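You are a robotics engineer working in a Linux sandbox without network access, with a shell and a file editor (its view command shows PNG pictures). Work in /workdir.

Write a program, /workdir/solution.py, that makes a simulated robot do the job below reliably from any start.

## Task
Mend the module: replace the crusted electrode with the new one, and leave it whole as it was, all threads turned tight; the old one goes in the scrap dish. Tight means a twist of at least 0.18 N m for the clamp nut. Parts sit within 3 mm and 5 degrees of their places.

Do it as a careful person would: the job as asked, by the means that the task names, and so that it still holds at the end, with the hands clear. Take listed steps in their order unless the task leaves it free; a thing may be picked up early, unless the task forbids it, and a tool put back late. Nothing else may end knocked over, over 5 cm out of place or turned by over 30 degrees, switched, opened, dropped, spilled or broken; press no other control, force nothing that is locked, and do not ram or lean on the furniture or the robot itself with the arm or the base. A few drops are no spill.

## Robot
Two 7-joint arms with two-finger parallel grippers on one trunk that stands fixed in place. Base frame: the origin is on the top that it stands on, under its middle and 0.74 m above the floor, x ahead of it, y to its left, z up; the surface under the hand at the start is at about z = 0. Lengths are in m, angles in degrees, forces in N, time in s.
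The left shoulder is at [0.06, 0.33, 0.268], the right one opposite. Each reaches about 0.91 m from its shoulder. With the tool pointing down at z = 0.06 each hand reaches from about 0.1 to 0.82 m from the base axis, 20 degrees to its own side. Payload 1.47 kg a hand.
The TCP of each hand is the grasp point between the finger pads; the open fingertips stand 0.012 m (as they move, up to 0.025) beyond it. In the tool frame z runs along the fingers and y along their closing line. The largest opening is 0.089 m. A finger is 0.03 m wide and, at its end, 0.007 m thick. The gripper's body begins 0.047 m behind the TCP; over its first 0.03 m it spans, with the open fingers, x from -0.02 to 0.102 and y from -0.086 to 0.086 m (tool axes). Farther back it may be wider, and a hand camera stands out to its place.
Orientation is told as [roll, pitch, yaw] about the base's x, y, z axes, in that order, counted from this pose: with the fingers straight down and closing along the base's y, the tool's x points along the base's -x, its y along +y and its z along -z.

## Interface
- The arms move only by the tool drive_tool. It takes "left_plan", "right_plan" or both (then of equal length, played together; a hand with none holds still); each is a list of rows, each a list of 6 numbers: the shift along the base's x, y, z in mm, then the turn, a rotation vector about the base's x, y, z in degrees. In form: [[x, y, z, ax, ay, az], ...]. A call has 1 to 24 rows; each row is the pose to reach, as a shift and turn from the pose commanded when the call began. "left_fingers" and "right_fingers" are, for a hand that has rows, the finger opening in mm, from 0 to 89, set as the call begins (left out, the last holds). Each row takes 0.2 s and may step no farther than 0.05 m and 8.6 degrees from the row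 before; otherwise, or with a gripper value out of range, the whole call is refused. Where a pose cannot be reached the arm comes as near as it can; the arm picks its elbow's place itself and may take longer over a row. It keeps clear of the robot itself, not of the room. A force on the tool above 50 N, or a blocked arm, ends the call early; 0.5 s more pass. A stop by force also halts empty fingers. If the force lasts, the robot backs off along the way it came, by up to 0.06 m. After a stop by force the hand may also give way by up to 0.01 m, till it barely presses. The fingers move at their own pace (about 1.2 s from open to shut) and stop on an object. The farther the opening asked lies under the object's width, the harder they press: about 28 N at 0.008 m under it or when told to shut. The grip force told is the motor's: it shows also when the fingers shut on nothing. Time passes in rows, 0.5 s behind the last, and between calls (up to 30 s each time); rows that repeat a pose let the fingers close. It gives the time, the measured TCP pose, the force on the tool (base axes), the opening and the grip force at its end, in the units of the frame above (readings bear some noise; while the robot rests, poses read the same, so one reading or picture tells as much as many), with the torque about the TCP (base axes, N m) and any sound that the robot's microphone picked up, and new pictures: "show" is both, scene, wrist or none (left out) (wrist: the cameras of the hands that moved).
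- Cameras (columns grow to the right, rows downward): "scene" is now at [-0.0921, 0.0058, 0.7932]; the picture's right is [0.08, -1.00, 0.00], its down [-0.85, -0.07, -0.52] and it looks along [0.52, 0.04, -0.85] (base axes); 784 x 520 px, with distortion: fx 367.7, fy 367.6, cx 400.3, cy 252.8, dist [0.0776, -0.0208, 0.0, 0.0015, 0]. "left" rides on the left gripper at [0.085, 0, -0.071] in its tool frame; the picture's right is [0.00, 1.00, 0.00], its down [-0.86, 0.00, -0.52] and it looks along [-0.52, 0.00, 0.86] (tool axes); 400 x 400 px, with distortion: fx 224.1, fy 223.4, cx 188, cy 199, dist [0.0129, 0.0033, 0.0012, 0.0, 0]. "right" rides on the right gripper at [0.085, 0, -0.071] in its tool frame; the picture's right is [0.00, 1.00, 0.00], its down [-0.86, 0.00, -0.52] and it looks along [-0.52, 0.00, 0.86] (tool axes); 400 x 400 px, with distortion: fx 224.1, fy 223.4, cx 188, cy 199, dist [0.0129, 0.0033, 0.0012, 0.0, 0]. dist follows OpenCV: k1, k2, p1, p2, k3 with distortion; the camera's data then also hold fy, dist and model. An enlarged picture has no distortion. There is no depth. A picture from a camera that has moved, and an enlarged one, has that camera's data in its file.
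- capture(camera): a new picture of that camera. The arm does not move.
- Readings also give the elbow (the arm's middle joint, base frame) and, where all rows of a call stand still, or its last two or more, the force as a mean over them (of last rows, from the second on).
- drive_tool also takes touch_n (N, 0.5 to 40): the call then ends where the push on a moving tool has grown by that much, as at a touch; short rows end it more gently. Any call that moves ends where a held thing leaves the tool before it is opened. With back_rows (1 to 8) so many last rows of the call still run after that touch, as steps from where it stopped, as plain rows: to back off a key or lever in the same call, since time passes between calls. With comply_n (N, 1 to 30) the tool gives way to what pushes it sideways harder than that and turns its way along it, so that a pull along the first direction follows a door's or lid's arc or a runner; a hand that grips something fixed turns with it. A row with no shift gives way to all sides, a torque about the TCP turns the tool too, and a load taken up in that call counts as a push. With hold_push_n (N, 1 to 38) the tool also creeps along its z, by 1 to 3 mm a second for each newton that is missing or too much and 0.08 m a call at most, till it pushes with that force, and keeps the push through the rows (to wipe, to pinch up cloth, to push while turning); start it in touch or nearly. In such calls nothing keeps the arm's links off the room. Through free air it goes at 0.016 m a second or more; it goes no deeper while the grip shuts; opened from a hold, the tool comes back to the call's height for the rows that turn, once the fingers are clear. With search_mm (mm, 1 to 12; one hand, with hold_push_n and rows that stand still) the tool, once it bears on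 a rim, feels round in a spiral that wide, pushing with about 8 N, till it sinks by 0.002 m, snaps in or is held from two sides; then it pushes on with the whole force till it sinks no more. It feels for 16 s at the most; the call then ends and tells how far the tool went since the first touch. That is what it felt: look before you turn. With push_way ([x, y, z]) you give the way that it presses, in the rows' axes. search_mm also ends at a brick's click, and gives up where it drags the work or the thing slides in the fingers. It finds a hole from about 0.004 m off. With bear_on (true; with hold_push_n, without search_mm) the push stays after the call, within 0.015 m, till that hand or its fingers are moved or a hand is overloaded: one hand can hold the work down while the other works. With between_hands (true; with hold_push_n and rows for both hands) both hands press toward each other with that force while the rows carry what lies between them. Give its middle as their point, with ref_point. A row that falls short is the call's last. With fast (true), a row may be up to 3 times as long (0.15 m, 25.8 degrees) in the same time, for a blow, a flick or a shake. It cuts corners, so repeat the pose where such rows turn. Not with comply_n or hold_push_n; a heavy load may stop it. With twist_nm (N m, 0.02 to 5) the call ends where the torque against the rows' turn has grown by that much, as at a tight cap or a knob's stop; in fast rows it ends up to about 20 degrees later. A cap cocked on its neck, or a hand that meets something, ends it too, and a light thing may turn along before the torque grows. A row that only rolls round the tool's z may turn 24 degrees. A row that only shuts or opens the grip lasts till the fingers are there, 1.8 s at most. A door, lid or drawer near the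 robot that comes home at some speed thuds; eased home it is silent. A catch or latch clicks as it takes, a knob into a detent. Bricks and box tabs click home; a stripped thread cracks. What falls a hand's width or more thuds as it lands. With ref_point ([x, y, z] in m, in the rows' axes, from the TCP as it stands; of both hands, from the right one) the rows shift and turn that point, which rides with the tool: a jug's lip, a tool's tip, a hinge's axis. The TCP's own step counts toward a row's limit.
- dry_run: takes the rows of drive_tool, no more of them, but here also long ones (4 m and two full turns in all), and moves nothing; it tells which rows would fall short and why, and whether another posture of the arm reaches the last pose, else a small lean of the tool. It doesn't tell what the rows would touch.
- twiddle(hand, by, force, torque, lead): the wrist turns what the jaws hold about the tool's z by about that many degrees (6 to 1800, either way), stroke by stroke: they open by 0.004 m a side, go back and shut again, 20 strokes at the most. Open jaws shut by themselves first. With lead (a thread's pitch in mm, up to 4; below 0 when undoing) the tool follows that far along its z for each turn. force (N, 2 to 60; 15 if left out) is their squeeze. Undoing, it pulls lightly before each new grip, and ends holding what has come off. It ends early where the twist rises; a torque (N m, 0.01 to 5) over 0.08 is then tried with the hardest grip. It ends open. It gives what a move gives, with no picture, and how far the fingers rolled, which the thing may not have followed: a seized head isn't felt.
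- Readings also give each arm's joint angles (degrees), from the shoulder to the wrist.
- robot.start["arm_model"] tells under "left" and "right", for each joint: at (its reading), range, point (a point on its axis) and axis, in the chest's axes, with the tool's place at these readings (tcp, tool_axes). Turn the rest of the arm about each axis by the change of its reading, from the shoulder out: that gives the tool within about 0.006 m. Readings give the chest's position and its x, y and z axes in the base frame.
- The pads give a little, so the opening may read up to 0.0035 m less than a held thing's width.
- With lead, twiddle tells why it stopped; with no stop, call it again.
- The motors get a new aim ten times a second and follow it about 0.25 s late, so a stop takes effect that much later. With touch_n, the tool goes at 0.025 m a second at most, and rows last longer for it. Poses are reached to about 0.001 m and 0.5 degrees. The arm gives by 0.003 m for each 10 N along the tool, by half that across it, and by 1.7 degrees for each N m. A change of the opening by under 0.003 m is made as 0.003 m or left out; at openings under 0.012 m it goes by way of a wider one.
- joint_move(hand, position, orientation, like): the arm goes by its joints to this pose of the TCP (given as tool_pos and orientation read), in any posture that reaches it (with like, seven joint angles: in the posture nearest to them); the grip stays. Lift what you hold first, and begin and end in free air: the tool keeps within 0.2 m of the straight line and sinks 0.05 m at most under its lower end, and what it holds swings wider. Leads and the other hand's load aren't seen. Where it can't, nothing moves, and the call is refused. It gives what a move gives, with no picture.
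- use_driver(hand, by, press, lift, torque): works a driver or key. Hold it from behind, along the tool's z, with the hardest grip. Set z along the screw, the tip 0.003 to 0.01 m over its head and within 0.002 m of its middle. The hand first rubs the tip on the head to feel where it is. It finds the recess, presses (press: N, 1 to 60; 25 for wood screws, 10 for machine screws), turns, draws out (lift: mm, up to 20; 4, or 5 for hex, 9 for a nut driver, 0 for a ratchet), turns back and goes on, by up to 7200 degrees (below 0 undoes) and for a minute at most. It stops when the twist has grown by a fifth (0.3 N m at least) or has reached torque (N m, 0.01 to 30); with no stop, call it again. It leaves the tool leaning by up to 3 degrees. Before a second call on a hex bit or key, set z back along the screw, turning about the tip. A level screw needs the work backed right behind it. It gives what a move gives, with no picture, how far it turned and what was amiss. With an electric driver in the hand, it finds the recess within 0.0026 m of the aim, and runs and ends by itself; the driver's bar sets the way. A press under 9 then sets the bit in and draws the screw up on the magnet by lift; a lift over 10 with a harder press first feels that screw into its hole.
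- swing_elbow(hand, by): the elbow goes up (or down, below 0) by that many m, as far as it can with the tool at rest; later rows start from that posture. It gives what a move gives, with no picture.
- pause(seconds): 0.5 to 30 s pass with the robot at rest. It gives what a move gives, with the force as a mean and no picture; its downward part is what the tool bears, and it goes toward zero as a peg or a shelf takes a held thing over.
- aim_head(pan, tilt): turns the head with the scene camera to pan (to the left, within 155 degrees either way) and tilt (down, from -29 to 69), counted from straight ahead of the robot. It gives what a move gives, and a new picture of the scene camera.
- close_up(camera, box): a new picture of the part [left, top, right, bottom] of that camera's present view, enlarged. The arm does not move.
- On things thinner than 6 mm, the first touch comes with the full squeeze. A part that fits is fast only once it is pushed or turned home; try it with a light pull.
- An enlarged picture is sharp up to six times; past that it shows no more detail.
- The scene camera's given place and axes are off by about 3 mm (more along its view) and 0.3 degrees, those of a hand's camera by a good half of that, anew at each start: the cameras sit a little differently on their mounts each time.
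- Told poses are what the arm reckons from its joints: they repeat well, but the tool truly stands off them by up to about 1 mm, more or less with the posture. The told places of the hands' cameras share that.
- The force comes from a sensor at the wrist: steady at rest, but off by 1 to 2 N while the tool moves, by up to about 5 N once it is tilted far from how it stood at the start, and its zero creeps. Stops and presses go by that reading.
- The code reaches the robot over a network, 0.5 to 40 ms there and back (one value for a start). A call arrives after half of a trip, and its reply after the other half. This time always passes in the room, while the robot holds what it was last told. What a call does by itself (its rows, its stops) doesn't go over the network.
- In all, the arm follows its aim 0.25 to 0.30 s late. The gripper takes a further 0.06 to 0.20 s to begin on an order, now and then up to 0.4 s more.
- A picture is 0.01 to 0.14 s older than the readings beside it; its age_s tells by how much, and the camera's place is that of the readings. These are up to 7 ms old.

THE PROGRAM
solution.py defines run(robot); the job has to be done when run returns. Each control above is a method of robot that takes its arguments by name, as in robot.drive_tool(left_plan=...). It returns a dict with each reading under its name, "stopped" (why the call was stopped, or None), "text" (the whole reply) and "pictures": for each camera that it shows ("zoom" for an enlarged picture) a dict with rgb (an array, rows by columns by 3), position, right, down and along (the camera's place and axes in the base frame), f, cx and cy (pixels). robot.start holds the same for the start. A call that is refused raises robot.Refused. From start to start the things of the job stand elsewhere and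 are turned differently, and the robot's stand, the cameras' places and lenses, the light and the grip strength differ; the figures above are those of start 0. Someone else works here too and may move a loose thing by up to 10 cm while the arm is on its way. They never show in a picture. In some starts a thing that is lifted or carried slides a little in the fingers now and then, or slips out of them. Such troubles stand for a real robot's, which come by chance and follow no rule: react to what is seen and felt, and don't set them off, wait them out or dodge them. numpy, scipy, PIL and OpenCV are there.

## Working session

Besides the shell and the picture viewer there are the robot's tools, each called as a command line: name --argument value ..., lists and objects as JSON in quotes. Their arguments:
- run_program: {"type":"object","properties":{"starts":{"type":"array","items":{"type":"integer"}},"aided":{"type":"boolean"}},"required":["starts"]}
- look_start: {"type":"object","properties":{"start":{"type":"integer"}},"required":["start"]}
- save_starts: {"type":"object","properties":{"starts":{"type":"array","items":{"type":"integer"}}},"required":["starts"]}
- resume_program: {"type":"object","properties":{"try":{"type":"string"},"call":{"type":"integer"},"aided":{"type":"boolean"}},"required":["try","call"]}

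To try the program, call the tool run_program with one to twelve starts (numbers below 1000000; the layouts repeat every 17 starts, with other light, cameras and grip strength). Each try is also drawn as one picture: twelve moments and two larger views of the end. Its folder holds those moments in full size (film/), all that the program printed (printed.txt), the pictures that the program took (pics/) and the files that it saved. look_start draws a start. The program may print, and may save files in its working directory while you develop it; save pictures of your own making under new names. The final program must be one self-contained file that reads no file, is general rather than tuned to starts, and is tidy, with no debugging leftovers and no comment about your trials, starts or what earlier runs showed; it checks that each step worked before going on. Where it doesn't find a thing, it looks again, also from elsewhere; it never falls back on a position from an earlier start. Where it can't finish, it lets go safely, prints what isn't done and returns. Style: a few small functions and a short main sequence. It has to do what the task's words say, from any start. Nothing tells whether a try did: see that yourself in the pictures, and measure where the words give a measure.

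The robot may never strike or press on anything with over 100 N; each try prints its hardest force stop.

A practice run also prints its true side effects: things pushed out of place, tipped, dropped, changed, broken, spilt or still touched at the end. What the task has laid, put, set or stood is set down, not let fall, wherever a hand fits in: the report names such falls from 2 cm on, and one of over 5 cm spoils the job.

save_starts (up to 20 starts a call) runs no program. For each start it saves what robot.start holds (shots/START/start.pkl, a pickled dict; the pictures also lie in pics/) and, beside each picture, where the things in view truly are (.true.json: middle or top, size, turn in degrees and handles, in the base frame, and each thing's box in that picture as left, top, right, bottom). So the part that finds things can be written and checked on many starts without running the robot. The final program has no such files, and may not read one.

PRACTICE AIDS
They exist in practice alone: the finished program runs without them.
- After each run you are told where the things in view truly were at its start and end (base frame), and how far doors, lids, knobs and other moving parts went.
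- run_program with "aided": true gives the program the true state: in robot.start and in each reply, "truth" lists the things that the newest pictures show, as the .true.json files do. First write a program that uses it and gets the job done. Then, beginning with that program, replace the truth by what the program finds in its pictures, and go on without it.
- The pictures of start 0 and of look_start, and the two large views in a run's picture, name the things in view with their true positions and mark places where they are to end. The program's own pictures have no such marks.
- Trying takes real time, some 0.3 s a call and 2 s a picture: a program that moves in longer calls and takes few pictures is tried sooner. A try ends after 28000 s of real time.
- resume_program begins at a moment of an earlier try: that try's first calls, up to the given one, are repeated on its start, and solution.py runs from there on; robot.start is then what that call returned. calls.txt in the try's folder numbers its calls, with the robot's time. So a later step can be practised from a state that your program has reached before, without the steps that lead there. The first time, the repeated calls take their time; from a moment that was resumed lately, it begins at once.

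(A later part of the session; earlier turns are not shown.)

```bash
cd /workdir; for s in 0 2 9 14; do echo "--- $s"; sed -n '/put the cover on/,$p' runs/019_start$s/log.txt | grep -E "work_in|SETB|locate|hold" | awk '!seen[$0]++' | cut -c1-150 | head -24; done; grep -A5 -B1 "settle" runs/019_start0/log.txt | grep settle | sed -n 1,24p
```

```text
--- 0
 786.8 locate cover [0.94 0.94 1.  ] 0.96 (0.5 -0.1 -0.0 | 0.0 -0.0 -0.2) truth err 0.7 1.1 yaw -0.4 z 0.055 tilt 0
 789.6 locate cover [0.98 0.72 0.94] 0.88 (-0.0 -0.1 -0.0 | -0.0 0.0 0.0) truth err 0.6 1.0 yaw -0.4 z 0.055 tilt 0
 796.8 hold cover [0.7  0.54 0.65] (-0.4 0.3 -0.0 | -0.0 -0.0 -0.1) (1.0 0.0 -0.0 | -0.3 0.2 0.0)
 803.2 locate module [0.8 1.  1. ] 0.93 (-0.2 0.4 0.0 | 0.0 -0.0 0.0) truth err 0.0 1.0 yaw 0.4 z 0.061 tilt 0
 803.2 hold cover [0.71 0.5  0.5 ] (0.0 -0.2 0.0 | 0.0 0.0 0.0) (0.6 0.3 -0.0 | -0.3 0.2 -0.1)
 816.5 work_in cover (0.4 -0.3 1.3 | -0.0 0.0 -0.1) [-0.3 -0.3  0.4]
 823.4 work_in cover (-0.7 0.6 1.8 | -0.1 -0.5 -1.2) [ 0.4 -1.7 -0.2]
 828.8 work_in cover (-0.0 -0.4 1.2 | 0.0 -0.3 -1.7) [-1.3  0.2  4.8]
 828.8 SETBACK the cover does not go in
 850.0 locate cover [0.94 0.94 1.  ] 0.96 (-0.2 -0.3 -0.0 | 0.0 -0.0 -0.6) truth err 0.2 1.0 yaw -0.4 z 0.055 tilt 0
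 852.8 locate cover [0.98 0.81 0.89] 0.9 (-0.0 -0.2 -0.0 | -0.0 0.0 0.0) truth err 0.1 0.9 yaw -0.4 z 0.055 tilt 0
 857.0 hold cover [0.73 0.55 0.69] (-0.3 0.2 0.0 | 0.0 0.0 -0.1) (0.2 0.0 0.0 | 0.1 0.0 0.0)
 862.6 locate module [0.81 1.   1.  ] 0.94 (0.1 -0.9 0.0 | -0.0 0.0 -0.0) truth err 0.2 0.1 yaw 0.4 z 0.061 tilt 0
 862.6 hold cover [0.71 0.47 0.74] (0.5 0.0 0.0 | -0.0 -0.0 0.1) (-0.0 0.2 0.0 | 0.1 0.0 -0.1)
 876.4 work_in cover (-0.1 0.5 1.4 | -0.1 -0.2 -0.1) [-0.1  0.1  0. ]
 893.5 work_in cover (0.3 0.7 1.1 | -0.5 -0.7 1.5) [ 3.9 -4.1  1.3]
--- 2
 771.4 locate cover [0.9  0.87 0.78] 0.85 (0.9 0.5 -0.0 | 0.0 -0.0 -0.2) truth err 0.4 1.1 yaw -0.2 z 0.055 tilt 0
 774.2 locate cover [0.9  0.42 0.62] 0.65 (-1.2 -0.6 -0.0 | -0.0 0.0 -0.1) truth err -0.9 0.5 yaw -0.3 z 0.055 tilt 0
 778.5 hold cover [0.64 0.35 0.4 ] (-1.0 0.4 0.0 | 0.0 0.0 0.2) (0.1 0.0 0.2 | -0.1 0.1 0.0)
 783.8 locate module [0.74 1.   1.  ] 0.91 (-0.1 0.7 -0.0 | 0.0 -0.0 0.1) truth err 0.3 0.7 yaw -0.3 z 0.061 tilt 0
 783.8 hold cover [0.66 0.43 0.5 ] (-0.4 -0.3 0.0 | -0.0 -0.0 -0.2) (-0.9 0.4 0.2 | -0.1 0.1 0.2)
 794.3 work_in cover (-0.4 -0.5 1.4 | 0.0 -0.0 -0.1) [-0.4  0.1 -1.5]
 805.9 work_in cover (-1.2 0.4 1.7 | -0.2 0.1 -0.4) [ 1.  -0.6  0. ]
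 811.2 work_in cover (-0.7 -0.1 1.2 | 0.1 0.4 -0.4) [-0.6 -2.1  3.2]
 811.2 SETBACK the cover does not go in
 834.8 locate cover [0.9  0.89 0.96] 0.91 (1.2 -0.1 -0.0 | 0.0 -0.0 0.0) truth err 0.1 0.1 yaw -0.1 z 0.055 tilt 0
 837.6 locate cover [0.96 0.64 0.77] 0.79 (0.1 -0.2 -0.0 | -0.0 -0.0 -0.1) truth err 0.2 -0.0 yaw -0.2 z 0.055 tilt 0
 845.0 hold cover [0.65 0.42 0.67] (-0.1 0.1 -0.0 | 0.0 -0.0 -0.1) (-1.1 0.0 -0.9 | -0.1 -0.3 -0.0)
 850.2 locate module [0.7 1.  1. ] 0.9 (0.0 -0.0 0.0 | 0.0 -0.0 -0.1) truth err 0.4 0.7 yaw -0.3 z 0.061 tilt 0
 850.2 hold cover [0.63 0.38 0.45] (-0.1 -0.0 -0.0 | 0.0 -0.0 -0.2) (-1.1 0.1 -0.9 | -0.1 -0.3 -0.1)
 860.8 work_in cover (-0.2 -0.4 1.7 | 0.0 0.1 0.1) [-0.4 -0.1 -1.2]
 868.1 work_in cover (0.6 -1.7 1.6 | 0.4 0.2 0.8) [ 0.2  0.1 -0.2]
 873.5 work_in cover (0.7 -1.4 1.3 | 0.2 0.1 0.6) [-1.6 -0.3  3.3]
 873.5 SETBACK the cover does not go in
 897.1 locate cover [0.9  0.82 1.  ] 0.91 (-0.3 0.5 -0.0 | 0.0 -0.0 -0.2) truth err -0.1 0.5 yaw 0.0 z 0.055 tilt 0
 899.9 locate cover [0.96 0.54 0.72] 0.74 (-0.6 -0.2 -0.0 | -0.0 -0.0 -0.0) truth err -0.7 0.3 yaw 0.0 z 0.055 tilt 0
 907.0 hold cover [0.64 0.42 0.48] (-0.9 0.1 0.0 | 0.0 0.0 0.1) (-0.4 0.0 -0.3 | -0.1 0.1 0.0)
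 913.0 locate module [0.66 1.   1.  ] 0.89 (-0.2 -0.2 0.0 | 0.0 -0.0 0.0) truth err 0.2 0.5 yaw -0.3 z 0.061 tilt 0
 913.0 hold cover [0.65 0.43 0.57] (-0.3 0.0 0.0 | -0.0 -0.0 -0.2) (-1.2 0.1 -0.3 | -0.1 0.1 0.1)
 925.8 work_in cover (0.3 -0.2 1.4 | -0.1 0.0 -0.1) [-0.4 -0.4 -1.6]
--- 9
 902.7 locate cover [1.   0.82 0.87] 0.89 (0.1 0.7 -0.0 | 0.0 0.0 -0.1) truth err -0.2 0.4 yaw -0.0 z 0.055 tilt 0
 905.5 locate cover [0.9  0.75 0.75] 0.8 (0.1 -0.2 -0.0 | 0.0 0.0 -0.0) truth err -0.2 0.2 yaw -0.0 z 0.055 tilt 0
 912.5 hold cover [0.64 0.49 0.49] (-0.3 0.4 0.0 | 0.0 -0.0 0.1) (-0.3 0.0 0.9 | 0.0 0.0 0.0)
 917.8 locate module [0.76 1.   1.  ] 0.92 (-0.2 0.7 0.0 | 0.0 0.0 -0.1) truth err -0.8 0.8 yaw -0.0 z 0.061 tilt 0
 917.8 hold cover [0.71 0.5  0.47] (0.3 -0.1 0.0 | 0.0 -0.0 -0.2) (-0.6 0.4 0.9 | 0.0 -0.0 0.1)
 930.5 work_in cover (0.4 -0.8 1.7 | -0.2 0.0 -0.2) [ 0.2 -1.  -1.2]
 947.6 work_in cover (0.4 -1.0 1.4 | 0.1 0.3 -0.3) [ 1.1 -2.2  2.5]
 953.0 work_in cover (0.6 -1.3 1.2 | 0.1 0.2 -0.5) [ 1.3 -0.3  4.1]
 953.0 SETBACK the cover does not go in
 975.8 locate cover [0.92 0.8  0.9 ] 0.87 (0.6 0.0 -0.0 | 0.0 0.0 0.2) truth err -0.4 0.9 yaw -0.0 z 0.055 tilt 0
 978.3 locate cover [0.9  0.71 0.89] 0.83 (-0.2 -0.0 -0.0 | 0.0 0.0 0.1) truth err -0.7 0.9 yaw 0.0 z 0.055 tilt 0
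 983.8 hold cover [0.69 0.5  0.49] (0.1 0.3 -0.0 | 0.0 -0.0 -0.1) (-0.2 0.0 0.1 | -0.1 -0.0 -0.0)
 989.1 locate module [0.75 1.   1.  ] 0.92 (-0.1 -0.2 -0.0 | -0.0 -0.0 -0.0) truth err -0.8 0.5 yaw -0.1 z 0.061 tilt 0
 989.1 hold cover [0.68 0.46 0.5 ] (0.1 0.0 -0.0 | 0.0 -0.0 -0.1) (-0.1 0.3 0.1 | -0.1 -0.0 -0.1)
 999.5 work_in cover (0.0 -0.4 1.2 | -0.0 -0.0 0.1) [-0.1 -1.   0.5]
1016.6 work_in cover (-1.7 -1.2 1.1 | 0.2 -1.1 -1.9) [ 5.6 -1.5  3.3]
--- 14
 889.9 locate cover [0.92 0.69 0.81] 0.81 (0.7 0.0 -0.0 | -0.0 -0.0 0.0) truth err 1.0 0.1 yaw 0.1 z 0.055 tilt 0
 892.5 locate cover [0.96 0.56 0.86] 0.79 (-0.1 -0.0 -0.0 | -0.0 0.0 -0.0) truth err 0.9 0.1 yaw 0.1 z 0.055 tilt 0
 900.0 hold cover [0.67 0.36 0.71] (-0.1 0.6 -0.0 | 0.0 -0.0 -0.2) (0.2 0.0 -0.6 | -0.1 -0.1 -0.0)
 905.7 locate module [0.67 1.   1.  ] 0.89 (0.9 -0.1 0.0 | -0.0 -0.0 -0.0) truth err 1.4 -0.2 yaw 0.5 z 0.061 tilt 0
 905.7 hold cover [0.77 0.36 0.57] (-0.1 -0.3 0.0 | -0.0 0.0 0.2) (0.1 0.6 -0.6 | -0.1 -0.1 -0.2)
 918.5 work_in cover (0.1 0.4 5.3 | -0.1 0.1 0.1) [-0.3 -1.3 -2.2]
 927.3 work_in cover (-1.5 0.1 5.4 | -0.3 -0.7 0.1) [ 1.5 -0.6 -1.1]
 932.7 work_in cover (-1.0 0.0 5.1 | -0.3 -0.5 0.1) [ 0.8 -0.5  3.3]
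 932.7 SETBACK the cover does not go in
 953.6 locate cover [1.   0.83 0.92] 0.92 (-0.3 0.8 -0.0 | -0.0 -0.0 -0.1) truth err 1.3 -0.3 yaw -0.0 z 0.055 tilt 0
 956.2 locate cover [0.96 0.71 0.76] 0.81 (-0.0 0.0 -0.0 | -0.0 -0.0 -0.0) truth err 1.3 -0.3 yaw -0.0 z 0.055 tilt 0
 963.4 hold cover [0.71 0.42 0.43] (0.1 0.2 -0.0 | -0.0 0.0 0.1) (-0.4 -0.0 0.8 | -0.3 -0.1 -0.0)
 969.8 locate module [0.65 1.   1.  ] 0.88 (-0.0 -0.1 0.0 | -0.0 -0.0 0.0) truth err 1.4 -0.3 yaw 0.5 z 0.061 tilt 0
 969.8 hold cover [0.36 0.22 0.24] (1.6 0.2 0.0 | -0.0 0.0 0.4) (-0.3 0.2 0.8 | -0.3 -0.1 0.1)
 980.6 work_in cover (-0.3 0.2 8.0 | 0.0 0.0 0.0) [-0.5 -0.9 -2.2]
 997.7 work_in cover (-0.8 0.6 7.2 | -0.2 -0.3 -0.3) [-0.4 -0.6 -1. ]
1003.1 work_in cover (0.1 0.5 7.0 | -0.2 -0.3 -0.4) [-2.5  0.5  3.7]
1003.1 SETBACK the cover does not go in
1025.6 locate cover [0.98 0.81 0.94] 0.91 (0.3 -0.1 -0.0 | -0.0 -0.0 0.2) truth err 1.6 -0.2 yaw 0.2 z 0.055 tilt 0
1028.3 locate cover [0.94 0.65 0.81] 0.8 (-0.1 0.2 -0.0 | -0.0 0.0 -0.0) truth err 1.5 -0.0 yaw 0.2 z 0.055 tilt 0
1034.0 hold cover [0.69 0.44 0.43] (-0.3 0.2 -0.0 | -0.0 0.0 0.0) (0.3 0.0 -0.7 | -0.1 0.0 0.0)
1040.4 locate module [0.63 1.   1.  ] 0.88 (-0.0 -0.2 0.0 | -0.0 -0.0 -0.0) truth err 1.4 -0.5 yaw 0.5 z 0.061 tilt 0
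1040.4 hold cover [0.44 0.04 0.2 ] (1.3 0.3 -0.0 | -0.0 0.0 0.0) (0.0 0.2 -0.7 | -0.1 0.0 0.0)
1053.4 work_in cover (0.3 0.6 5.3 | -0.1 0.2 0.1) [-0.3 -1.6 -1.9]
  54.6    settle (-0.1 0.2 -0.3 | 0.2 -0.1 0.1)
  55.4    settle (0.2 0.5 0.8 | 0.1 0.3 0.1)
  56.1    settle (-0.2 -0.7 -0.4 | 0.2 -0.1 0.1)
  56.9    settle (-0.0 0.5 -0.5 | -0.5 -0.2 0.0)
  90.3    settle (-0.3 0.1 0.0 | 0.1 0.1 -0.1)
  98.3    settle (-1.3 -0.3 -0.1 | -0.1 -0.1 -0.2)
  99.1    settle (1.3 0.9 0.1 | -0.2 -0.1 0.1)
 100.0    settle (-0.3 -0.5 -0.0 | 0.4 0.4 0.1)
 100.8    settle (0.1 0.4 -0.0 | -0.1 -0.1 0.1)
 136.9    settle (-0.1 -0.9 0.1 | -0.2 -0.0 -0.5)
 137.7    settle (-0.4 0.4 -0.1 | -0.2 0.1 0.2)
 138.5    settle (0.7 -0.0 0.1 | 0.3 0.0 0.2)
 139.2    settle (-0.5 0.1 -0.1 | 0.3 0.0 -0.3)
 213.4    settle (-0.4 0.6 0.1 | 0.4 -0.0 0.2)
 214.2    settle (0.4 -0.8 -0.2 | -0.1 -0.0 0.2)
 215.0    settle (-0.4 0.4 0.0 | -0.1 -0.0 -0.3)
 215.7    settle (0.2 0.6 -0.1 | -0.1 0.1 -0.3)
 325.1    settle (-0.3 0.4 0.7 | -0.0 -0.0 -0.1)
 325.9    settle (-0.4 -0.5 -0.6 | -0.0 -0.0 0.3)
 326.7    settle (1.2 0.3 0.4 | -0.0 -0.0 -0.1)
 327.5    settle (-0.0 -0.1 0.3 | -0.0 -0.0 -0.1)
 367.6    settle (-0.1 0.7 -0.1 | 0.0 0.1 -0.3)
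 368.4    settle (-0.3 -0.3 0.3 | 0.0 -0.4 0.2)
 369.1    settle (-0.2 0.7 0.2 | 0.0 0.1 0.2)
```

```bash
cd /workdir; grep -v settle runs/019_start4/log.txt | sed -n 1,24p | cut -c1-170; sed -n 30,42p runs/019_start4/calls.txt | tr '\n' ';'; echo; for s in 1 4 9 10 12; do echo "--- $s"; grep -v settle runs/019_start$s/log.txt | grep -m1 -B7 -A3 "refused" | cut -c1-170; done
```

```text
   0.0 == find the parts
  13.2 hunt module ['0.83 0.205 0.075', '0.76 0.207 0.075', '0.70 0.210 0.078']
  13.2 hunt dish ['0.88 0.202 -0.188', '0.73 0.200 -0.193', '0.65 0.200 -0.190', '0.54 0.187 -0.186', '0.46 0.211 -0.186', '0.46 0.213 -0.195']
  13.2 hunt new electrode ['1.00 0.190 0.375', '1.00 0.190 0.375', '0.96 0.188 0.370', '0.70 0.303 -0.472', '0.70 0.304 -0.471', '0.69 0.189 0.369']
  13.2 worker left
  13.2 == measure the module
  13.2 travel left [0.0]
  30.7 locate module [0.75 0.84 1.   1.  ] 0.9 (4.2 -0.3 0.0 | -0.0 -0.0 -0.2) truth err 0.4 0.2 yaw -0.4 z 0.061 tilt 0
  30.7 travel left [0.0]
  34.3 travel left [0.0]
  36.7 travel left [0.0]
  39.1 travel left [0.0]
  41.5 calibrate [0.31 0.56 1.   1.  ] (1.0 -0.7 0.1 | -0.1 -0.0 -0.0) truth err -0.3 -0.1 yaw -0.4 z 0.061 tilt 0
  41.5 == take the cover off
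  42.9 travel left [0.01]
  44.2 locate module [0.82 0.92 1.   1.  ] 0.93 (0.3 -0.1 0.0 | -0.0 0.0 -0.0) truth err 0.0 -0.1 yaw -0.4 z 0.061 tilt 0
  45.0 locate module [0.81 0.96 1.   1.  ] 0.94 (-0.3 0.1 0.0 | -0.0 0.0 -0.0) truth err -0.3 -0.1 yaw -0.4 z 0.061 tilt 0
  50.3 at grip (-0.0 -0.6 0.4 | -0.4 -0.4 0.1)
  51.8 gap cover 0.014 27.9 [-1.4  1.6  0.6]
  51.8 hold cover [0.6  0.49 0.65] (0.1 -0.6 -0.0 | -0.0 -0.0 0.2) (0.1 0.0 0.2 | 0.4 -0.1 0.0)
  54.9 travel left [16.06, 16.09, 13.82, 0.09]
  59.0 SETBACK the cover slipped out of the fingers
  60.6 == take a nut off
  61.9 travel left [0.0]
30 51.8 s capture;31 53.2 s drive_tool;32 54.9 s drive_tool;33 56.1 s joint_move;34 59.0 s joint_move;35 59.9 s drive_tool;36 60.6 s drive_tool;37 61.9 s drive_tool;38 64.3 s joint_move;39 64.3 s capture;40 65.5 s joint_move;41 67.7 s drive_tool;42 67.7 s capture;
--- 1
  45.1 travel right [0.0]
  46.5 locate module [0.87 0.96 1.   1.  ] 0.96 (-0.2 -0.0 -0.0 | -0.0 0.0 -0.1) truth err 0.2 0.8 yaw 0.4 z 0.061 tilt 0
  47.3 locate module [0.77 0.93 1.   1.  ] 0.93 (-0.2 -0.2 -0.0 | -0.0 0.0 -0.0) truth err 0.0 0.6 yaw 0.3 z 0.061 tilt 0
  52.9 at grip (-0.4 0.2 -0.2 | 0.1 0.0 -0.2)
  54.2 gap cover 0.0139 27.2 [2.  0.5 0. ]
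  54.2 hold cover [0.41 0.45 0.62] (-0.2 -0.9 -0.0 | -0.0 0.0 -0.3) (-0.1 0.0 -0.4 | 0.6 0.1 -0.0)
  57.3 travel right [11.37, 11.4, 11.99, 11.56, 11.52, 11.5]
  57.3 SETBACK joint_move was refused: it found no way there; nothing moved
  60.6 travel right [11.36, 11.39, 12.03, 11.57, 11.52, 11.5]
  60.6 SETBACK joint_move was refused: it found no way there; nothing moved
  64.0 travel right [11.36, 11.39, 12.03, 11.57, 11.52, 11.5]
--- 4
 360.8 travel left [0.0]
 362.5 locate dish [0.85] 0.85 (0.2 -3.4 -0.0 | -0.0 0.0 -0.4) truth err -0.1 0.2 yaw -0.1 z 0.013 tilt 0
 362.5 travel left [0.0]
 373.1 set_down crusted electrode True (0.5 -0.8 2.4 | 0.3 0.0 -0.1)
 377.2 == fit the new electrode
 378.9 travel left [0.0]
 382.6 travel right [31.12, 99.85, 160.19, 117.72, 112.9, 94.88]
 382.6 SETBACK joint_move was refused: it found no way there; nothing moved
 386.1 travel right [31.12, 99.85, 160.19, 117.72, 112.9, 94.88]
 386.1 SETBACK joint_move was refused: it found no way there; nothing moved
 390.0 travel right [31.12, 99.85, 160.19, 117.72, 112.9, 94.88]
--- 9
 356.5 travel left [0.0]
 368.6 set_down crusted electrode True (0.9 -0.5 0.1 | 0.0 -0.0 0.1)
 372.8 == fit the new electrode
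 374.4 travel left [0.0]
 378.2 travel right [93.82, 148.33, 46.18, 49.57, 49.93, 56.75]
 381.6 locate new electrode [0.9] 0.9 (6.0 -1.7 -0.0 | 0.0 -0.0 0.7) truth err 3.4 -0.2 yaw -0.2 z 0.023 tilt 0
 381.6 travel right [36.84, 156.26, 164.46, 154.01, 147.4, 121.45]
 381.6 SETBACK joint_move was refused: it found no way there; nothing moved
 388.5 travel right [93.1, 149.53, 49.13, 52.17, 50.68, 46.37]
 394.8 travel left [0.0]
 400.4 locate new electrode [1.] 1.0 (-2.8 -0.3 -0.0 | 0.0 -0.0 0.7) truth err 0.5 -0.4 yaw 0.5 z 0.023 tilt 0
--- 10
 371.7 hold crusted electrode [0.79] (0.5 -0.1 0.0 | -0.0 -0.0 0.2) (-0.6 0.0 0.1 | 0.3 -0.1 0.0)
 374.6 travel left [0.0]
 377.1 locate dish [0.83] 0.83 (-0.1 -1.2 -0.0 | -0.0 0.0 -0.6) truth err 0.6 0.1 yaw 0.3 z 0.013 tilt 0
 377.1 travel left [0.02]
 389.2 set_down crusted electrode True (0.3 -0.1 -0.1 | -0.0 0.4 0.1)
 393.4 == fit the new electrode
 394.8 travel left [12.74, 1.69, 0.08]
 396.0 SETBACK joint_move was refused: it found no way there; nothing moved
 399.3 travel left [2.49, 0.05]
 399.3 SETBACK joint_move was refused: it found no way there; nothing moved
 402.7 travel left [2.52, 0.05]
--- 12
 501.3 hunt nut []
 501.3 travel right [22.53, 0.03]
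 506.7 travel left [0.0]
 507.7 travel right [0.0]
 508.6 hunt nut ['1.00 0.312 0.217', '1.00 0.312 0.217', '1.00 0.309 0.213', '1.00 0.309 0.213']
 508.6 SETBACK the nut has moved
 513.1 travel right [60.71, 123.04, 78.14, 76.34, 63.69, 61.82]
 513.1 SETBACK joint_move was refused: it found no way there; nothing moved
 516.8 travel right [60.71, 123.04, 78.14, 76.34, 63.69, 61.82]
 516.8 SETBACK joint_move was refused: it found no way there; nothing moved
 520.7 travel right [60.71, 123.04, 78.14, 76.34, 63.69, 61.82]
```

View /workdir/runs/019_start4/film.png

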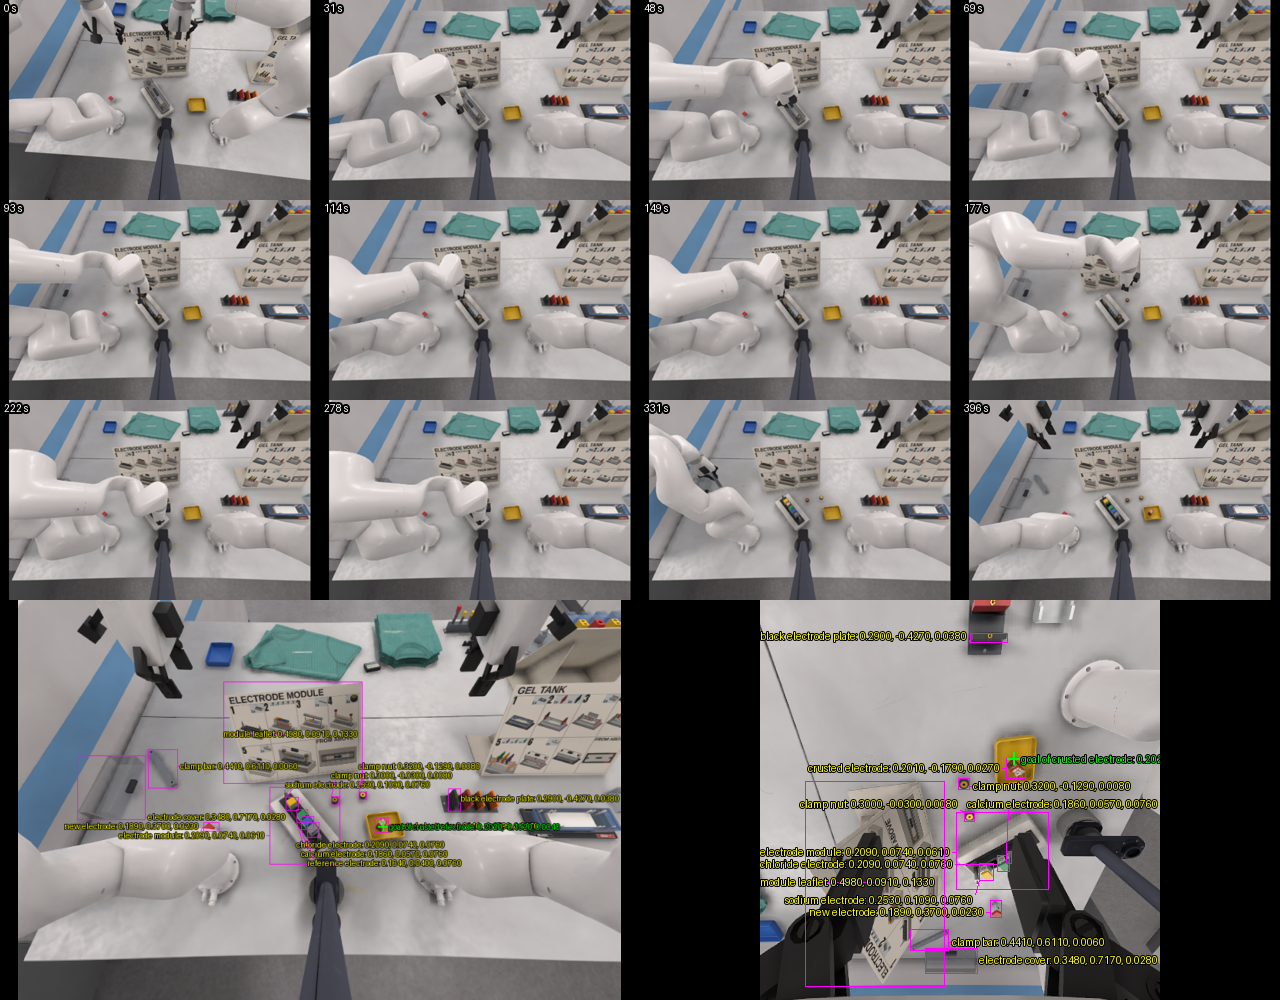

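```bash
cd /workdir && ls . src dev runs && wc -l src/* && cat src/a_base.py
```

```text
.:
dev
pics
runs
shots
solution.py
src
start0

dev:
build.py
data.py
devlog.py
e1.py
e2.py
e3.py
e4.py
e5.py
e6.py
e7.py
e8.py
e9.py
kin.py
lib.py
mont.py
t1.py
t2.py
t3.py
t4.py
t5.py
v1.py
vt.py

runs:
002_start9
003_start0
004_start0
005_start0
006_start0
008_start17
008_start18
008_start19
008_start20
008_start21
008_start22
008_start24
008_start25
008_start26
008_start27
008_start28
009_start29
009_start30
009_start31
009_start32
009_start33
009_start40
010_start0
011_start0
012_start0
013_start0
014_start102
014_start103
014_start104
014_start105
014_start106
014_start107
014_start109
014_start110
014_start111
014_start112
014_start113
014_start114
015_start0
016_start0
017_start0
018_start0
019_start0
019_start1
019_start10
019_start12
019_start14
019_start2
019_start4
019_start9

src:
a_base.py
b_vision.py
c_arm.py
d_plan.py
e_job.py
  154 src/a_base.py
  213 src/b_vision.py
  149 src/c_arm.py
  167 src/d_plan.py
  433 src/e_job.py
 1116 total
"""Mend the electrode module: open it, swap the crusted electrode for the new one, close it again.

Lengths are in metres and angles in degrees. A pose is a 4 x 4 matrix in the base frame; a part's
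own frame has its origin under its middle and its x axis along its length.
"""
from dataclasses import dataclass

import cv2
import numpy as np
from scipy import ndimage, optimize
from scipy.spatial.distance import cdist
from scipy.spatial.transform import Rotation


class Setback(Exception):
    """A step did not work."""


# ---------------------------------------------------------------- geometry

DOWN = np.diag([-1.0, 1.0, -1.0, 1.0])  # the tool with its fingers straight down


def frame(position, rotation):
    pose = np.eye(4)
    pose[:3, :3], pose[:3, 3] = rotation, position
    return pose


def at(x=0.0, y=0.0, z=0.0, yaw=0.0, pitch=0.0):
    return frame([x, y, z], Rotation.from_euler("ZY", [yaw, pitch], degrees=True).as_matrix())


def nudge(step):
    """The pose for a shift and a rotation vector (radians)."""
    return frame(step[:3], Rotation.from_rotvec(step[3:]).as_matrix())


def apply(pose, points):
    return np.asarray(points) @ pose[:3, :3].T + pose[:3, 3]


def yaw_of(pose):
    return np.degrees(np.arctan2(-pose[0, 1], pose[1, 1]))


def wrap(angle, period=360):
    return (angle + period / 2) % period - period / 2


def apart(one, other):
    """The level distance between two poses."""
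    return np.linalg.norm(one[:2, 3] - other[:2, 3])


def difference(start, goal):
    """The shift (m) and the rotation vector (degrees) from one pose to another, in base axes."""
    turn = Rotation.from_matrix(goal[:3, :3] @ start[:3, :3].T).as_rotvec(degrees=True)
    return np.r_[goal[:3, 3] - start[:3, 3], turn]


def box(length, width, bottom, top, x=0.0):
    return np.array([[x + a * length / 2, b * width / 2, z]
                     for a in (-1, 1) for b in (-1, 1) for z in (bottom, top)])


def disc(diameter, z, x=0.0):
    angle = np.linspace(0, 2 * np.pi, 24, endpoint=False)
    return np.c_[x + diameter / 2 * np.cos(angle), diameter / 2 * np.sin(angle), np.full(24, z)]


def balls(corners, radius=0.008):
    """Balls (rows of x, y, z, radius) that fill the box around some corners."""
    low, high = corners.min(0), corners.max(0)
    inset = np.minimum(radius * 0.7, (high - low) / 2)
    ticks = [np.linspace(a, b, int((b - a) / (2.4 * radius) + 1.9)) for a, b in zip(low + inset, high - inset)]
    points = np.stack(np.meshgrid(*ticks), -1).reshape(-1, 3)
    return np.c_[points, np.full(len(points), radius)]


def moved(pose, shape):
    return np.c_[apply(pose, shape[:, :3]), shape[:, 3]]


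# ---------------------------------------------------------------- parts

# A cue weighs red, green and blue so that a part stands out from what is around it.
DARK, YELLOW, RED = (-1 / 3, -1 / 3, -1 / 3), (0.25, 0.75, -1), (1, -1.5, 0.5)
GREEN, BLUE, ANY_EDGE = (-1, 1, 0), (-1, 0, 1), None

PITCH = 0.001  # of the studs' thread
NUT_DOWN, NUT_FREE = 0.111, 0.117  # a nut's height on the bar, and at the start of the thread
TIGHT = 0.29  # N m, well over the 0.18 asked for


@dataclass(eq=False)
class Part:
    name: str
    shape: np.ndarray  # balls that fill it
    marks: list  # what a camera sees of it: (corners of a convex solid, cue)
    width: float = 0.0  # between the fingers
    grip_z: float = 0.0  # height of the TCP over its foot when it is held
    seat: np.ndarray = None  # its place in the module's frame
    pose: np.ndarray = None
    seated: bool = False
    round: bool = False

    @property
    def height(self):
        return (self.shape[:, 2] + 0.7 * self.shape[:, 3]).max()


def make_module():
    shape = np.r_[balls(box(0.24, 0.11, 0, 0.045)), balls(box(0.19, 0.04, 0.045, 0.122))]
    return Part("module", shape, [(box(0.214, 0.0498, 0.045, 0.051), DARK)])


def make_cover():
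    hood, handle, mouth = box(0.22, 0.056, 0, 0.092), box(0.0475, 0.0138, 0.092, 0.11), box(0.215, 0.051, 0, 0)
    return Part("cover", balls(np.r_[hood, handle]), [(handle, DARK), (hood, ANY_EDGE), (mouth, ANY_EDGE)],
                0.014, 0.121, at(z=0.045), seated=True)


def make_nut(x):
    return Part("nut", balls(disc(0.028, 0.008)), [(disc(0.0182, 0.016), YELLOW)], 0.0276, 0.028,
                at(x, z=NUT_DOWN), seated=True, round=True)


def make_bar():
    holes = [(disc(0.0072, 0.012, x), DARK) for x in (-0.088, 0.088)]
    return Part("bar", balls(box(0.2, 0.02, 0, 0.012)), holes + [(box(0.2, 0.02, 0.012, 0.012), ANY_EDGE)],
                0.02, 0.0275, at(z=0.099), seated=True)


def make_electrode(name, cue, x, seated=True):
    return Part(name, balls(box(0.022, 0.026, 0, 0.046)), [(box(0.0221, 0.026, 0.04, 0.046), cue)],
                0.026, 0.051, at(x, z=0.053), seated=seated)


def make_dish():
    corners = box(0.11, 0.09, 0, 0.025)
    return Part("dish", balls(corners), [(corners, YELLOW)])


LEAFLET_FOOT = np.array([[-0.21, -0.096, 0], [0.21, -0.096, 0], [0.21, 0.096, 0], [-0.21, 0.096, 0]])
LEAFLET_SHEET = np.array([[-0.21, -0.096, 0], [0.21, -0.096, 0], [0.21, 0.05, 0.265], [-0.21, 0.05, 0.265]])


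def make_leaflet(pose):
    shape = balls(np.r_[LEAFLET_FOOT, LEAFLET_SHEET], 0.012)
    y, z = shape[:, 1], shape[:, 2]
    return Part("leaflet", shape[(y > -0.096 + 0.55 * z) & (y < 0.1 - 0.17 * z)], [], pose=pose)
```

```bash
cd /workdir && cat src/b_vision.py
```

```text
# ---------------------------------------------------------------- vision

ON_BENCH = np.array([0.01, 0.01, 0, 0, 0, 0.2])  # how far a fit may shift (m) and turn (radians) a part
MOUNT = np.array([0.002, 0.002, 0.002, 0.004, 0.004, 0.004])


class View:
    """A picture, with its colours relative to the bench, and the camera that took it."""

    def __init__(self, picture, correction=np.eye(4), tool=None):
        self.tool = tool  # the pose of the hand that the camera rides on
        axes = np.array([picture["right"], picture["down"], picture["along"]]).T
        self.camera = frame(picture["position"], Rotation.from_matrix(axes).as_matrix()) @ correction
        self.focal = np.array([picture["f"], picture.get("fy", picture["f"])])
        self.centre = np.array([picture["cx"], picture["cy"]])
        self.distortion = picture.get("dist", np.zeros(5))
        rgb = picture["rgb"].astype(np.float32)
        grey = rgb.mean(2)
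        low, high = np.percentile(grey, [45, 90])
        self.rgb = rgb / np.median(rgb[(grey >= low) & (grey <= high)], axis=0)

    def local(self, points):
        return (points - self.camera[:3, 3]) @ self.camera[:3, :3]

    def pixels(self, local):
        k1, k2, p1, p2, k3 = self.distortion
        ray, skew = local[..., :2] / np.maximum(local[..., 2:], 1e-3), np.array([p2, p1])
        r2 = np.minimum((ray * ray).sum(-1, keepdims=True), 2.5)
        ray = ray * (1 + r2 * (k1 + r2 * (k2 + r2 * k3)) + 2 * (ray @ skew)[..., None]) + r2 * skew
        return ray * self.focal + self.centre

    def project(self, points):
        return self.pixels(self.local(points))

    def sample(self, pixels, image=None):
        """The picture's (or a like image's) values at some pixels; NaN outside it."""
        pixels = pixels.astype(np.float32)
        return cv2.remap(self.rgb if image is None else image, pixels[..., 0], pixels[..., 1],
                         cv2.INTER_LINEAR, borderValue=(np.nan,) * 3)


def outline(view, pose, corners, count=48):
    """Points along a convex solid's silhouette, their pixels and the outward normals there."""
    order = cv2.convexHull(view.project(apply(pose, corners)).astype(np.float32), returnPoints=False)[:, 0]
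    starts, sides = corners[order], corners[np.roll(order, -1)] - corners[order]
    lengths = np.linalg.norm(sides, axis=1) + 1e-9
    run = (np.arange(count) + 0.5) / count * lengths.sum()
    side = np.searchsorted(np.cumsum(lengths), run)
    along = (sides / lengths[:, None])[side]
    points = starts[side] + along * (run - (np.cumsum(lengths) - lengths)[side])[:, None]
    pixels = view.project(apply(pose, points))
    tangent = view.project(apply(pose, points + 1e-3 * along)) - pixels
    return points, pixels, tangent[:, ::-1] * [1, -1] / (np.linalg.norm(tangent, axis=1)[:, None] + 1e-9)


def edges(view, pixels, normals, span, cue):
    """How far along each normal the cue's edge lies (pixels), and how clear it is (0 to 1)."""
    ticks = np.linspace(-1, 1, 33)
    offsets, half = ticks * span[:, None], np.maximum(span[:, None] / 6, 0.7)
    inner, outer = (view.sample(pixels[:, None] + (offsets + side)[..., None] * normals[:, None])
                    for side in (-half, half))
    step = np.nan_to_num(np.abs(inner - outer).mean(-1) if cue is None else (inner - outer) @ cue)
    best = np.argmax(step * (1 - 0.3 * ticks ** 2), axis=1)[:, None]
    peak = np.take_along_axis(step, best, 1)
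    weight = np.maximum(step - 0.6 * peak, 0) * (np.abs(np.arange(33) - best) <= 8)
    return (weight * offsets).sum(1) / (weight.sum(1) + 1e-9), np.clip(peak[:, 0] / 0.06 - 0.3, 0, 1)


def fit(views, marks, guess, freedom=ON_BENCH, mount=np.zeros(6), spans=(5, 4, 3, 2, 1, 0.6, 0.6)):
    """Pull the marks' silhouettes onto the edges in the views, searching within narrowing spans (mm).

    Gives the pose, the share of each mark's outline that was found, and the camera's correction.
    """
    stiffness, shift = np.maximum(np.r_[freedom, mount], 1e-7) ** -2, np.zeros(12)
    for span in spans:
        pose, tilt = guess @ nudge(shift[:6]), np.linalg.inv(nudge(shift[6:]))
        normal, rhs, found = np.diag(stiffness), -stiffness * shift, []
        for view in views:
            for corners, cue in marks:
                points, _, normals = outline(view, pose, corners)
                local = apply(tilt, view.local(apply(pose, points)))
                pixels, per_mm = view.pixels(local), view.focal[0] * 1e-3 / np.maximum(local[:, 2], 0.02)
                reach = np.maximum(span * per_mm, 1.5)
                error, clear = edges(view, pixels, normals, reach, cue)
                pull = np.stack([((view.pixels(local + 1e-5 * axis) - pixels) * normals).sum(1)
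                                 for axis in np.eye(3)], 1) * 1e5
                own = pull @ view.camera[:3, :3].T @ pose[:3, :3]
                slope = np.c_[own, np.cross(points, own), -pull, np.cross(pull, local)]
                weight = clear / (1 + (error / reach * (1.5 if span > 2 else 3)) ** 2)
                normal, rhs = normal + slope.T @ (slope * weight[:, None]), rhs + slope.T @ (weight * error)
                found.append((clear * (np.abs(error) < np.maximum(0.7, 0.5 * per_mm))).mean())
        shift = shift + np.linalg.solve(normal, rhs)
    return guess @ nudge(shift[:6]), np.reshape(found, (len(views), -1)).mean(0), nudge(shift[6:])


def level_grid(centre, radius, cell, z=0.0):
    ticks = np.arange(-radius, radius, cell)
    return np.stack(np.meshgrid(centre[0] + ticks, centre[1] + ticks, [z], indexing="ij"), -1)[:, :, 0]


def guesses(view, marks, centre, radius, z=0.0, count=5):
    """The poses near a point, upright at height z, at which the marks' colours match best."""
    marks = [(corners, cue) for corners, cue in marks if cue is not None]
    size = max(np.linalg.norm(corners[:, :2], axis=1).max() for corners, _ in marks)
    cell = max(0.002, (radius + size) / 230)
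    half, grid = int(size / cell) + 3, level_grid(centre, radius + size, cell, z)
    layers = []
    for corners, cue in marks:
        rgb = view.sample(view.project(grid + [0, 0, corners[:, 2].max()]))
        image = np.nan_to_num(np.minimum(rgb, 1) @ cue + 1 if cue == DARK else
                              np.clip(rgb @ cue / (rgb.mean(-1) + 0.15), 0, 1)).astype(np.float32)
        layers.append(image - cv2.GaussianBlur(image, (0, 0), 0.006 / cell))
    best, best_yaw = np.zeros(grid.shape[:2]), np.zeros(grid.shape[:2])
    for yaw in np.arange(0, 360, np.degrees(2 * cell / size)):
        score = 0
        for (corners, _), layer in zip(marks, layers):
            stencil = np.zeros((2 * half + 1,) * 2, np.float32)
            polygon = np.round((apply(at(yaw=yaw), corners)[:, 1::-1] / cell + half) * 16).astype(np.int32)
            cv2.fillConvexPoly(stencil, cv2.convexHull(polygon), 1, shift=4)
            ideal = (stencil * (stencil - cv2.GaussianBlur(stencil, (0, 0), 0.006 / cell, borderType=0))).sum()
            score = score + np.sqrt(np.maximum(cv2.filter2D(layer, -1, stencil / ideal), 0))
        best, best_yaw = np.maximum(best, score), np.where(score > best, yaw, best_yaw)
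    best[np.linalg.norm(grid[..., :2] - centre[:2], axis=-1) > radius] = 0
    peaks = np.argwhere((best == ndimage.maximum_filter(best, int(0.03 / cell))) & (best > 0.25 * len(marks)))
    peaks = sorted(map(tuple, peaks), key=lambda peak: -best[peak])[:count]
    return [at(*grid[peak], best_yaw[peak]) for peak in peaks]


def find(view, marks, centre, radius, z=0.0):
    """Where the marks may be near a point: (share of the outline found, pose), best first."""
    fits = [fit([view], marks, guess @ at(yaw=yaw))
            for guess in guesses(view, marks, centre, radius, z) for yaw in (0, 90)]
    return sorted(((found.mean(), pose) for pose, found, _ in fits), key=lambda hit: -hit[0])


def find_leaflet(view, near):
    """The pose at which the leaflet's stand covers the beige area near a point best; None if none does."""
    rgb = cv2.blur(view.rgb, (3, 3))
    tint = (rgb @ YELLOW / (rgb.mean(2) + 0.1)).astype(np.float32)
    tint -= np.nanpercentile(view.sample(view.project(level_grid(near, 0.3, 0.01)), tint), 35)
    beige = np.clip((tint - 0.032) / 0.02, -1, 1)[::2, ::2]

    def misfit(x):
        pose, area = at(x[0], x[1], yaw=x[2]), np.zeros(beige.shape, np.uint8)
        for face in (LEAFLET_FOOT, LEAFLET_SHEET):
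            cv2.fillConvexPoly(area, np.round(view.project(apply(pose, face)) * 8).astype(np.int32), 1, shift=4)
        return -beige[area > 0].sum() if np.linalg.norm(x[:2] - near[:2]) < 0.55 else 0

    starts = sorted((np.array([*point[:2], yaw]) for point in level_grid(near, 0.48, 0.06).reshape(-1, 3)
                     for yaw in range(0, 360, 20)), key=misfit)
    fits = [optimize.minimize(misfit, x, method="Nelder-Mead",
                              options={"initial_simplex": x + np.eye(4, 3) * [0.04, 0.04, 12]})
            for x in starts[:20]]
    best = min(fits, key=lambda result: result.fun)
    return at(best.x[0], best.x[1], yaw=best.x[2]) if best.fun < -500 else None


class BenchMap:
    """From the scene picture: how much bare bench there is around a point, and where walls rise from it."""

    CELL, RADIUS, CENTRE = 0.005, 0.9, np.array([0.35, 0.0])

    def __init__(self, view, known, on_bench):
        """known: balls around what hides the bench; on_bench: places that are surely on it."""
        grid = level_grid(self.CENTRE, self.RADIUS, self.CELL)
        pixels, shadow = view.project(grid), np.zeros(view.rgb.shape[:2], np.float32)
        for centre, radius, depth in zip(view.project(known[:, :3]), known[:, 3], view.local(known[:, :3])[:, 2]):
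            if depth > 0.15:
                cv2.circle(shadow, centre.astype(int), int(1.3 * radius * view.focal[0] / depth) + 2, 1, -1)
        seen = view.sample(pixels, shadow) == 0
        rgb = np.nan_to_num(view.sample(pixels, cv2.GaussianBlur(view.rgb, (0, 0), 1.2)))
        grey = rgb.mean(2) + 0.05
        plain = seen & (ndimage.morphological_gradient(np.log(grey), 3) < 0.09) & (np.ptp(rgb, axis=2) < 0.12 * grey)
        close = np.any([np.linalg.norm(grid - pose[:3, 3], axis=2) < 0.18 for pose in on_bench], axis=0)
        level = np.median(grey[close & plain])
        regions, count = ndimage.label(ndimage.binary_opening(plain, iterations=6))
        light = np.r_[False, ndimage.median(grey, regions, np.arange(count) + 1) > 0.72 * level][regions]
        across_seams, _ = ndimage.label(ndimage.distance_transform_edt(~light) < 3.7)
        bench = light & np.isin(across_seams, across_seams[close & light])
        self.bench, self.rgb, self.seen = bench, rgb, seen  # DEV
        self.bare = ndimage.distance_transform_edt(bench) * self.CELL
        top = np.r_[grid[bench], known[known[:, 2] < 0.05, :3]][:, :2].astype(np.float32)
        corners = cv2.approxPolyDP(cv2.convexHull(top), 0.012, True)[:, 0]
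        self.walls = [[-1, 0, 0.26]]  # outward normal and distance; what lies behind the robot is not seen
        for start, end in zip(corners, np.roll(corners, -1, 0)):
            length = np.linalg.norm(end - start)
            outward = (end - start)[::-1] * [1, -1] / length
            beyond = self.cells(np.linspace(start, end, 40)[:, None] + np.linspace(0.04, 0.2, 8)[:, None] * outward)
            shades = rgb[beyond][seen[beyond]].max(1)
            if length > 0.3 and len(shades) > 60 and np.percentile(shades, 35) > 0.72 * level:
                self.walls.append([*outward, outward @ start + 0.02])

    def to_wall(self, points):
        walls = np.array(self.walls)
        return (walls[:, 2] - points[:, :2] @ walls[:, :2].T).min(1)

    def rule_out(self, place):
        self.bare = np.minimum(self.bare, self.distance_to(place[None, :3, 3]) - 0.03)

    def cells(self, points):
        cells = ((points[..., :2] - self.CENTRE + self.RADIUS) / self.CELL + 0.5).astype(int)
        return tuple(np.moveaxis(np.clip(cells, 0, len(self.bare) - 1), -1, 0))

    def read(self, layer, points):
        return layer[self.cells(points)]

    def distance_to(self, shapes):
        """A layer with the level distance to some small balls."""
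        empty = np.ones(self.bare.shape, bool)
        empty[self.cells(shapes)] = False
        return ndimage.distance_transform_edt(empty) * self.CELL - 0.008
```

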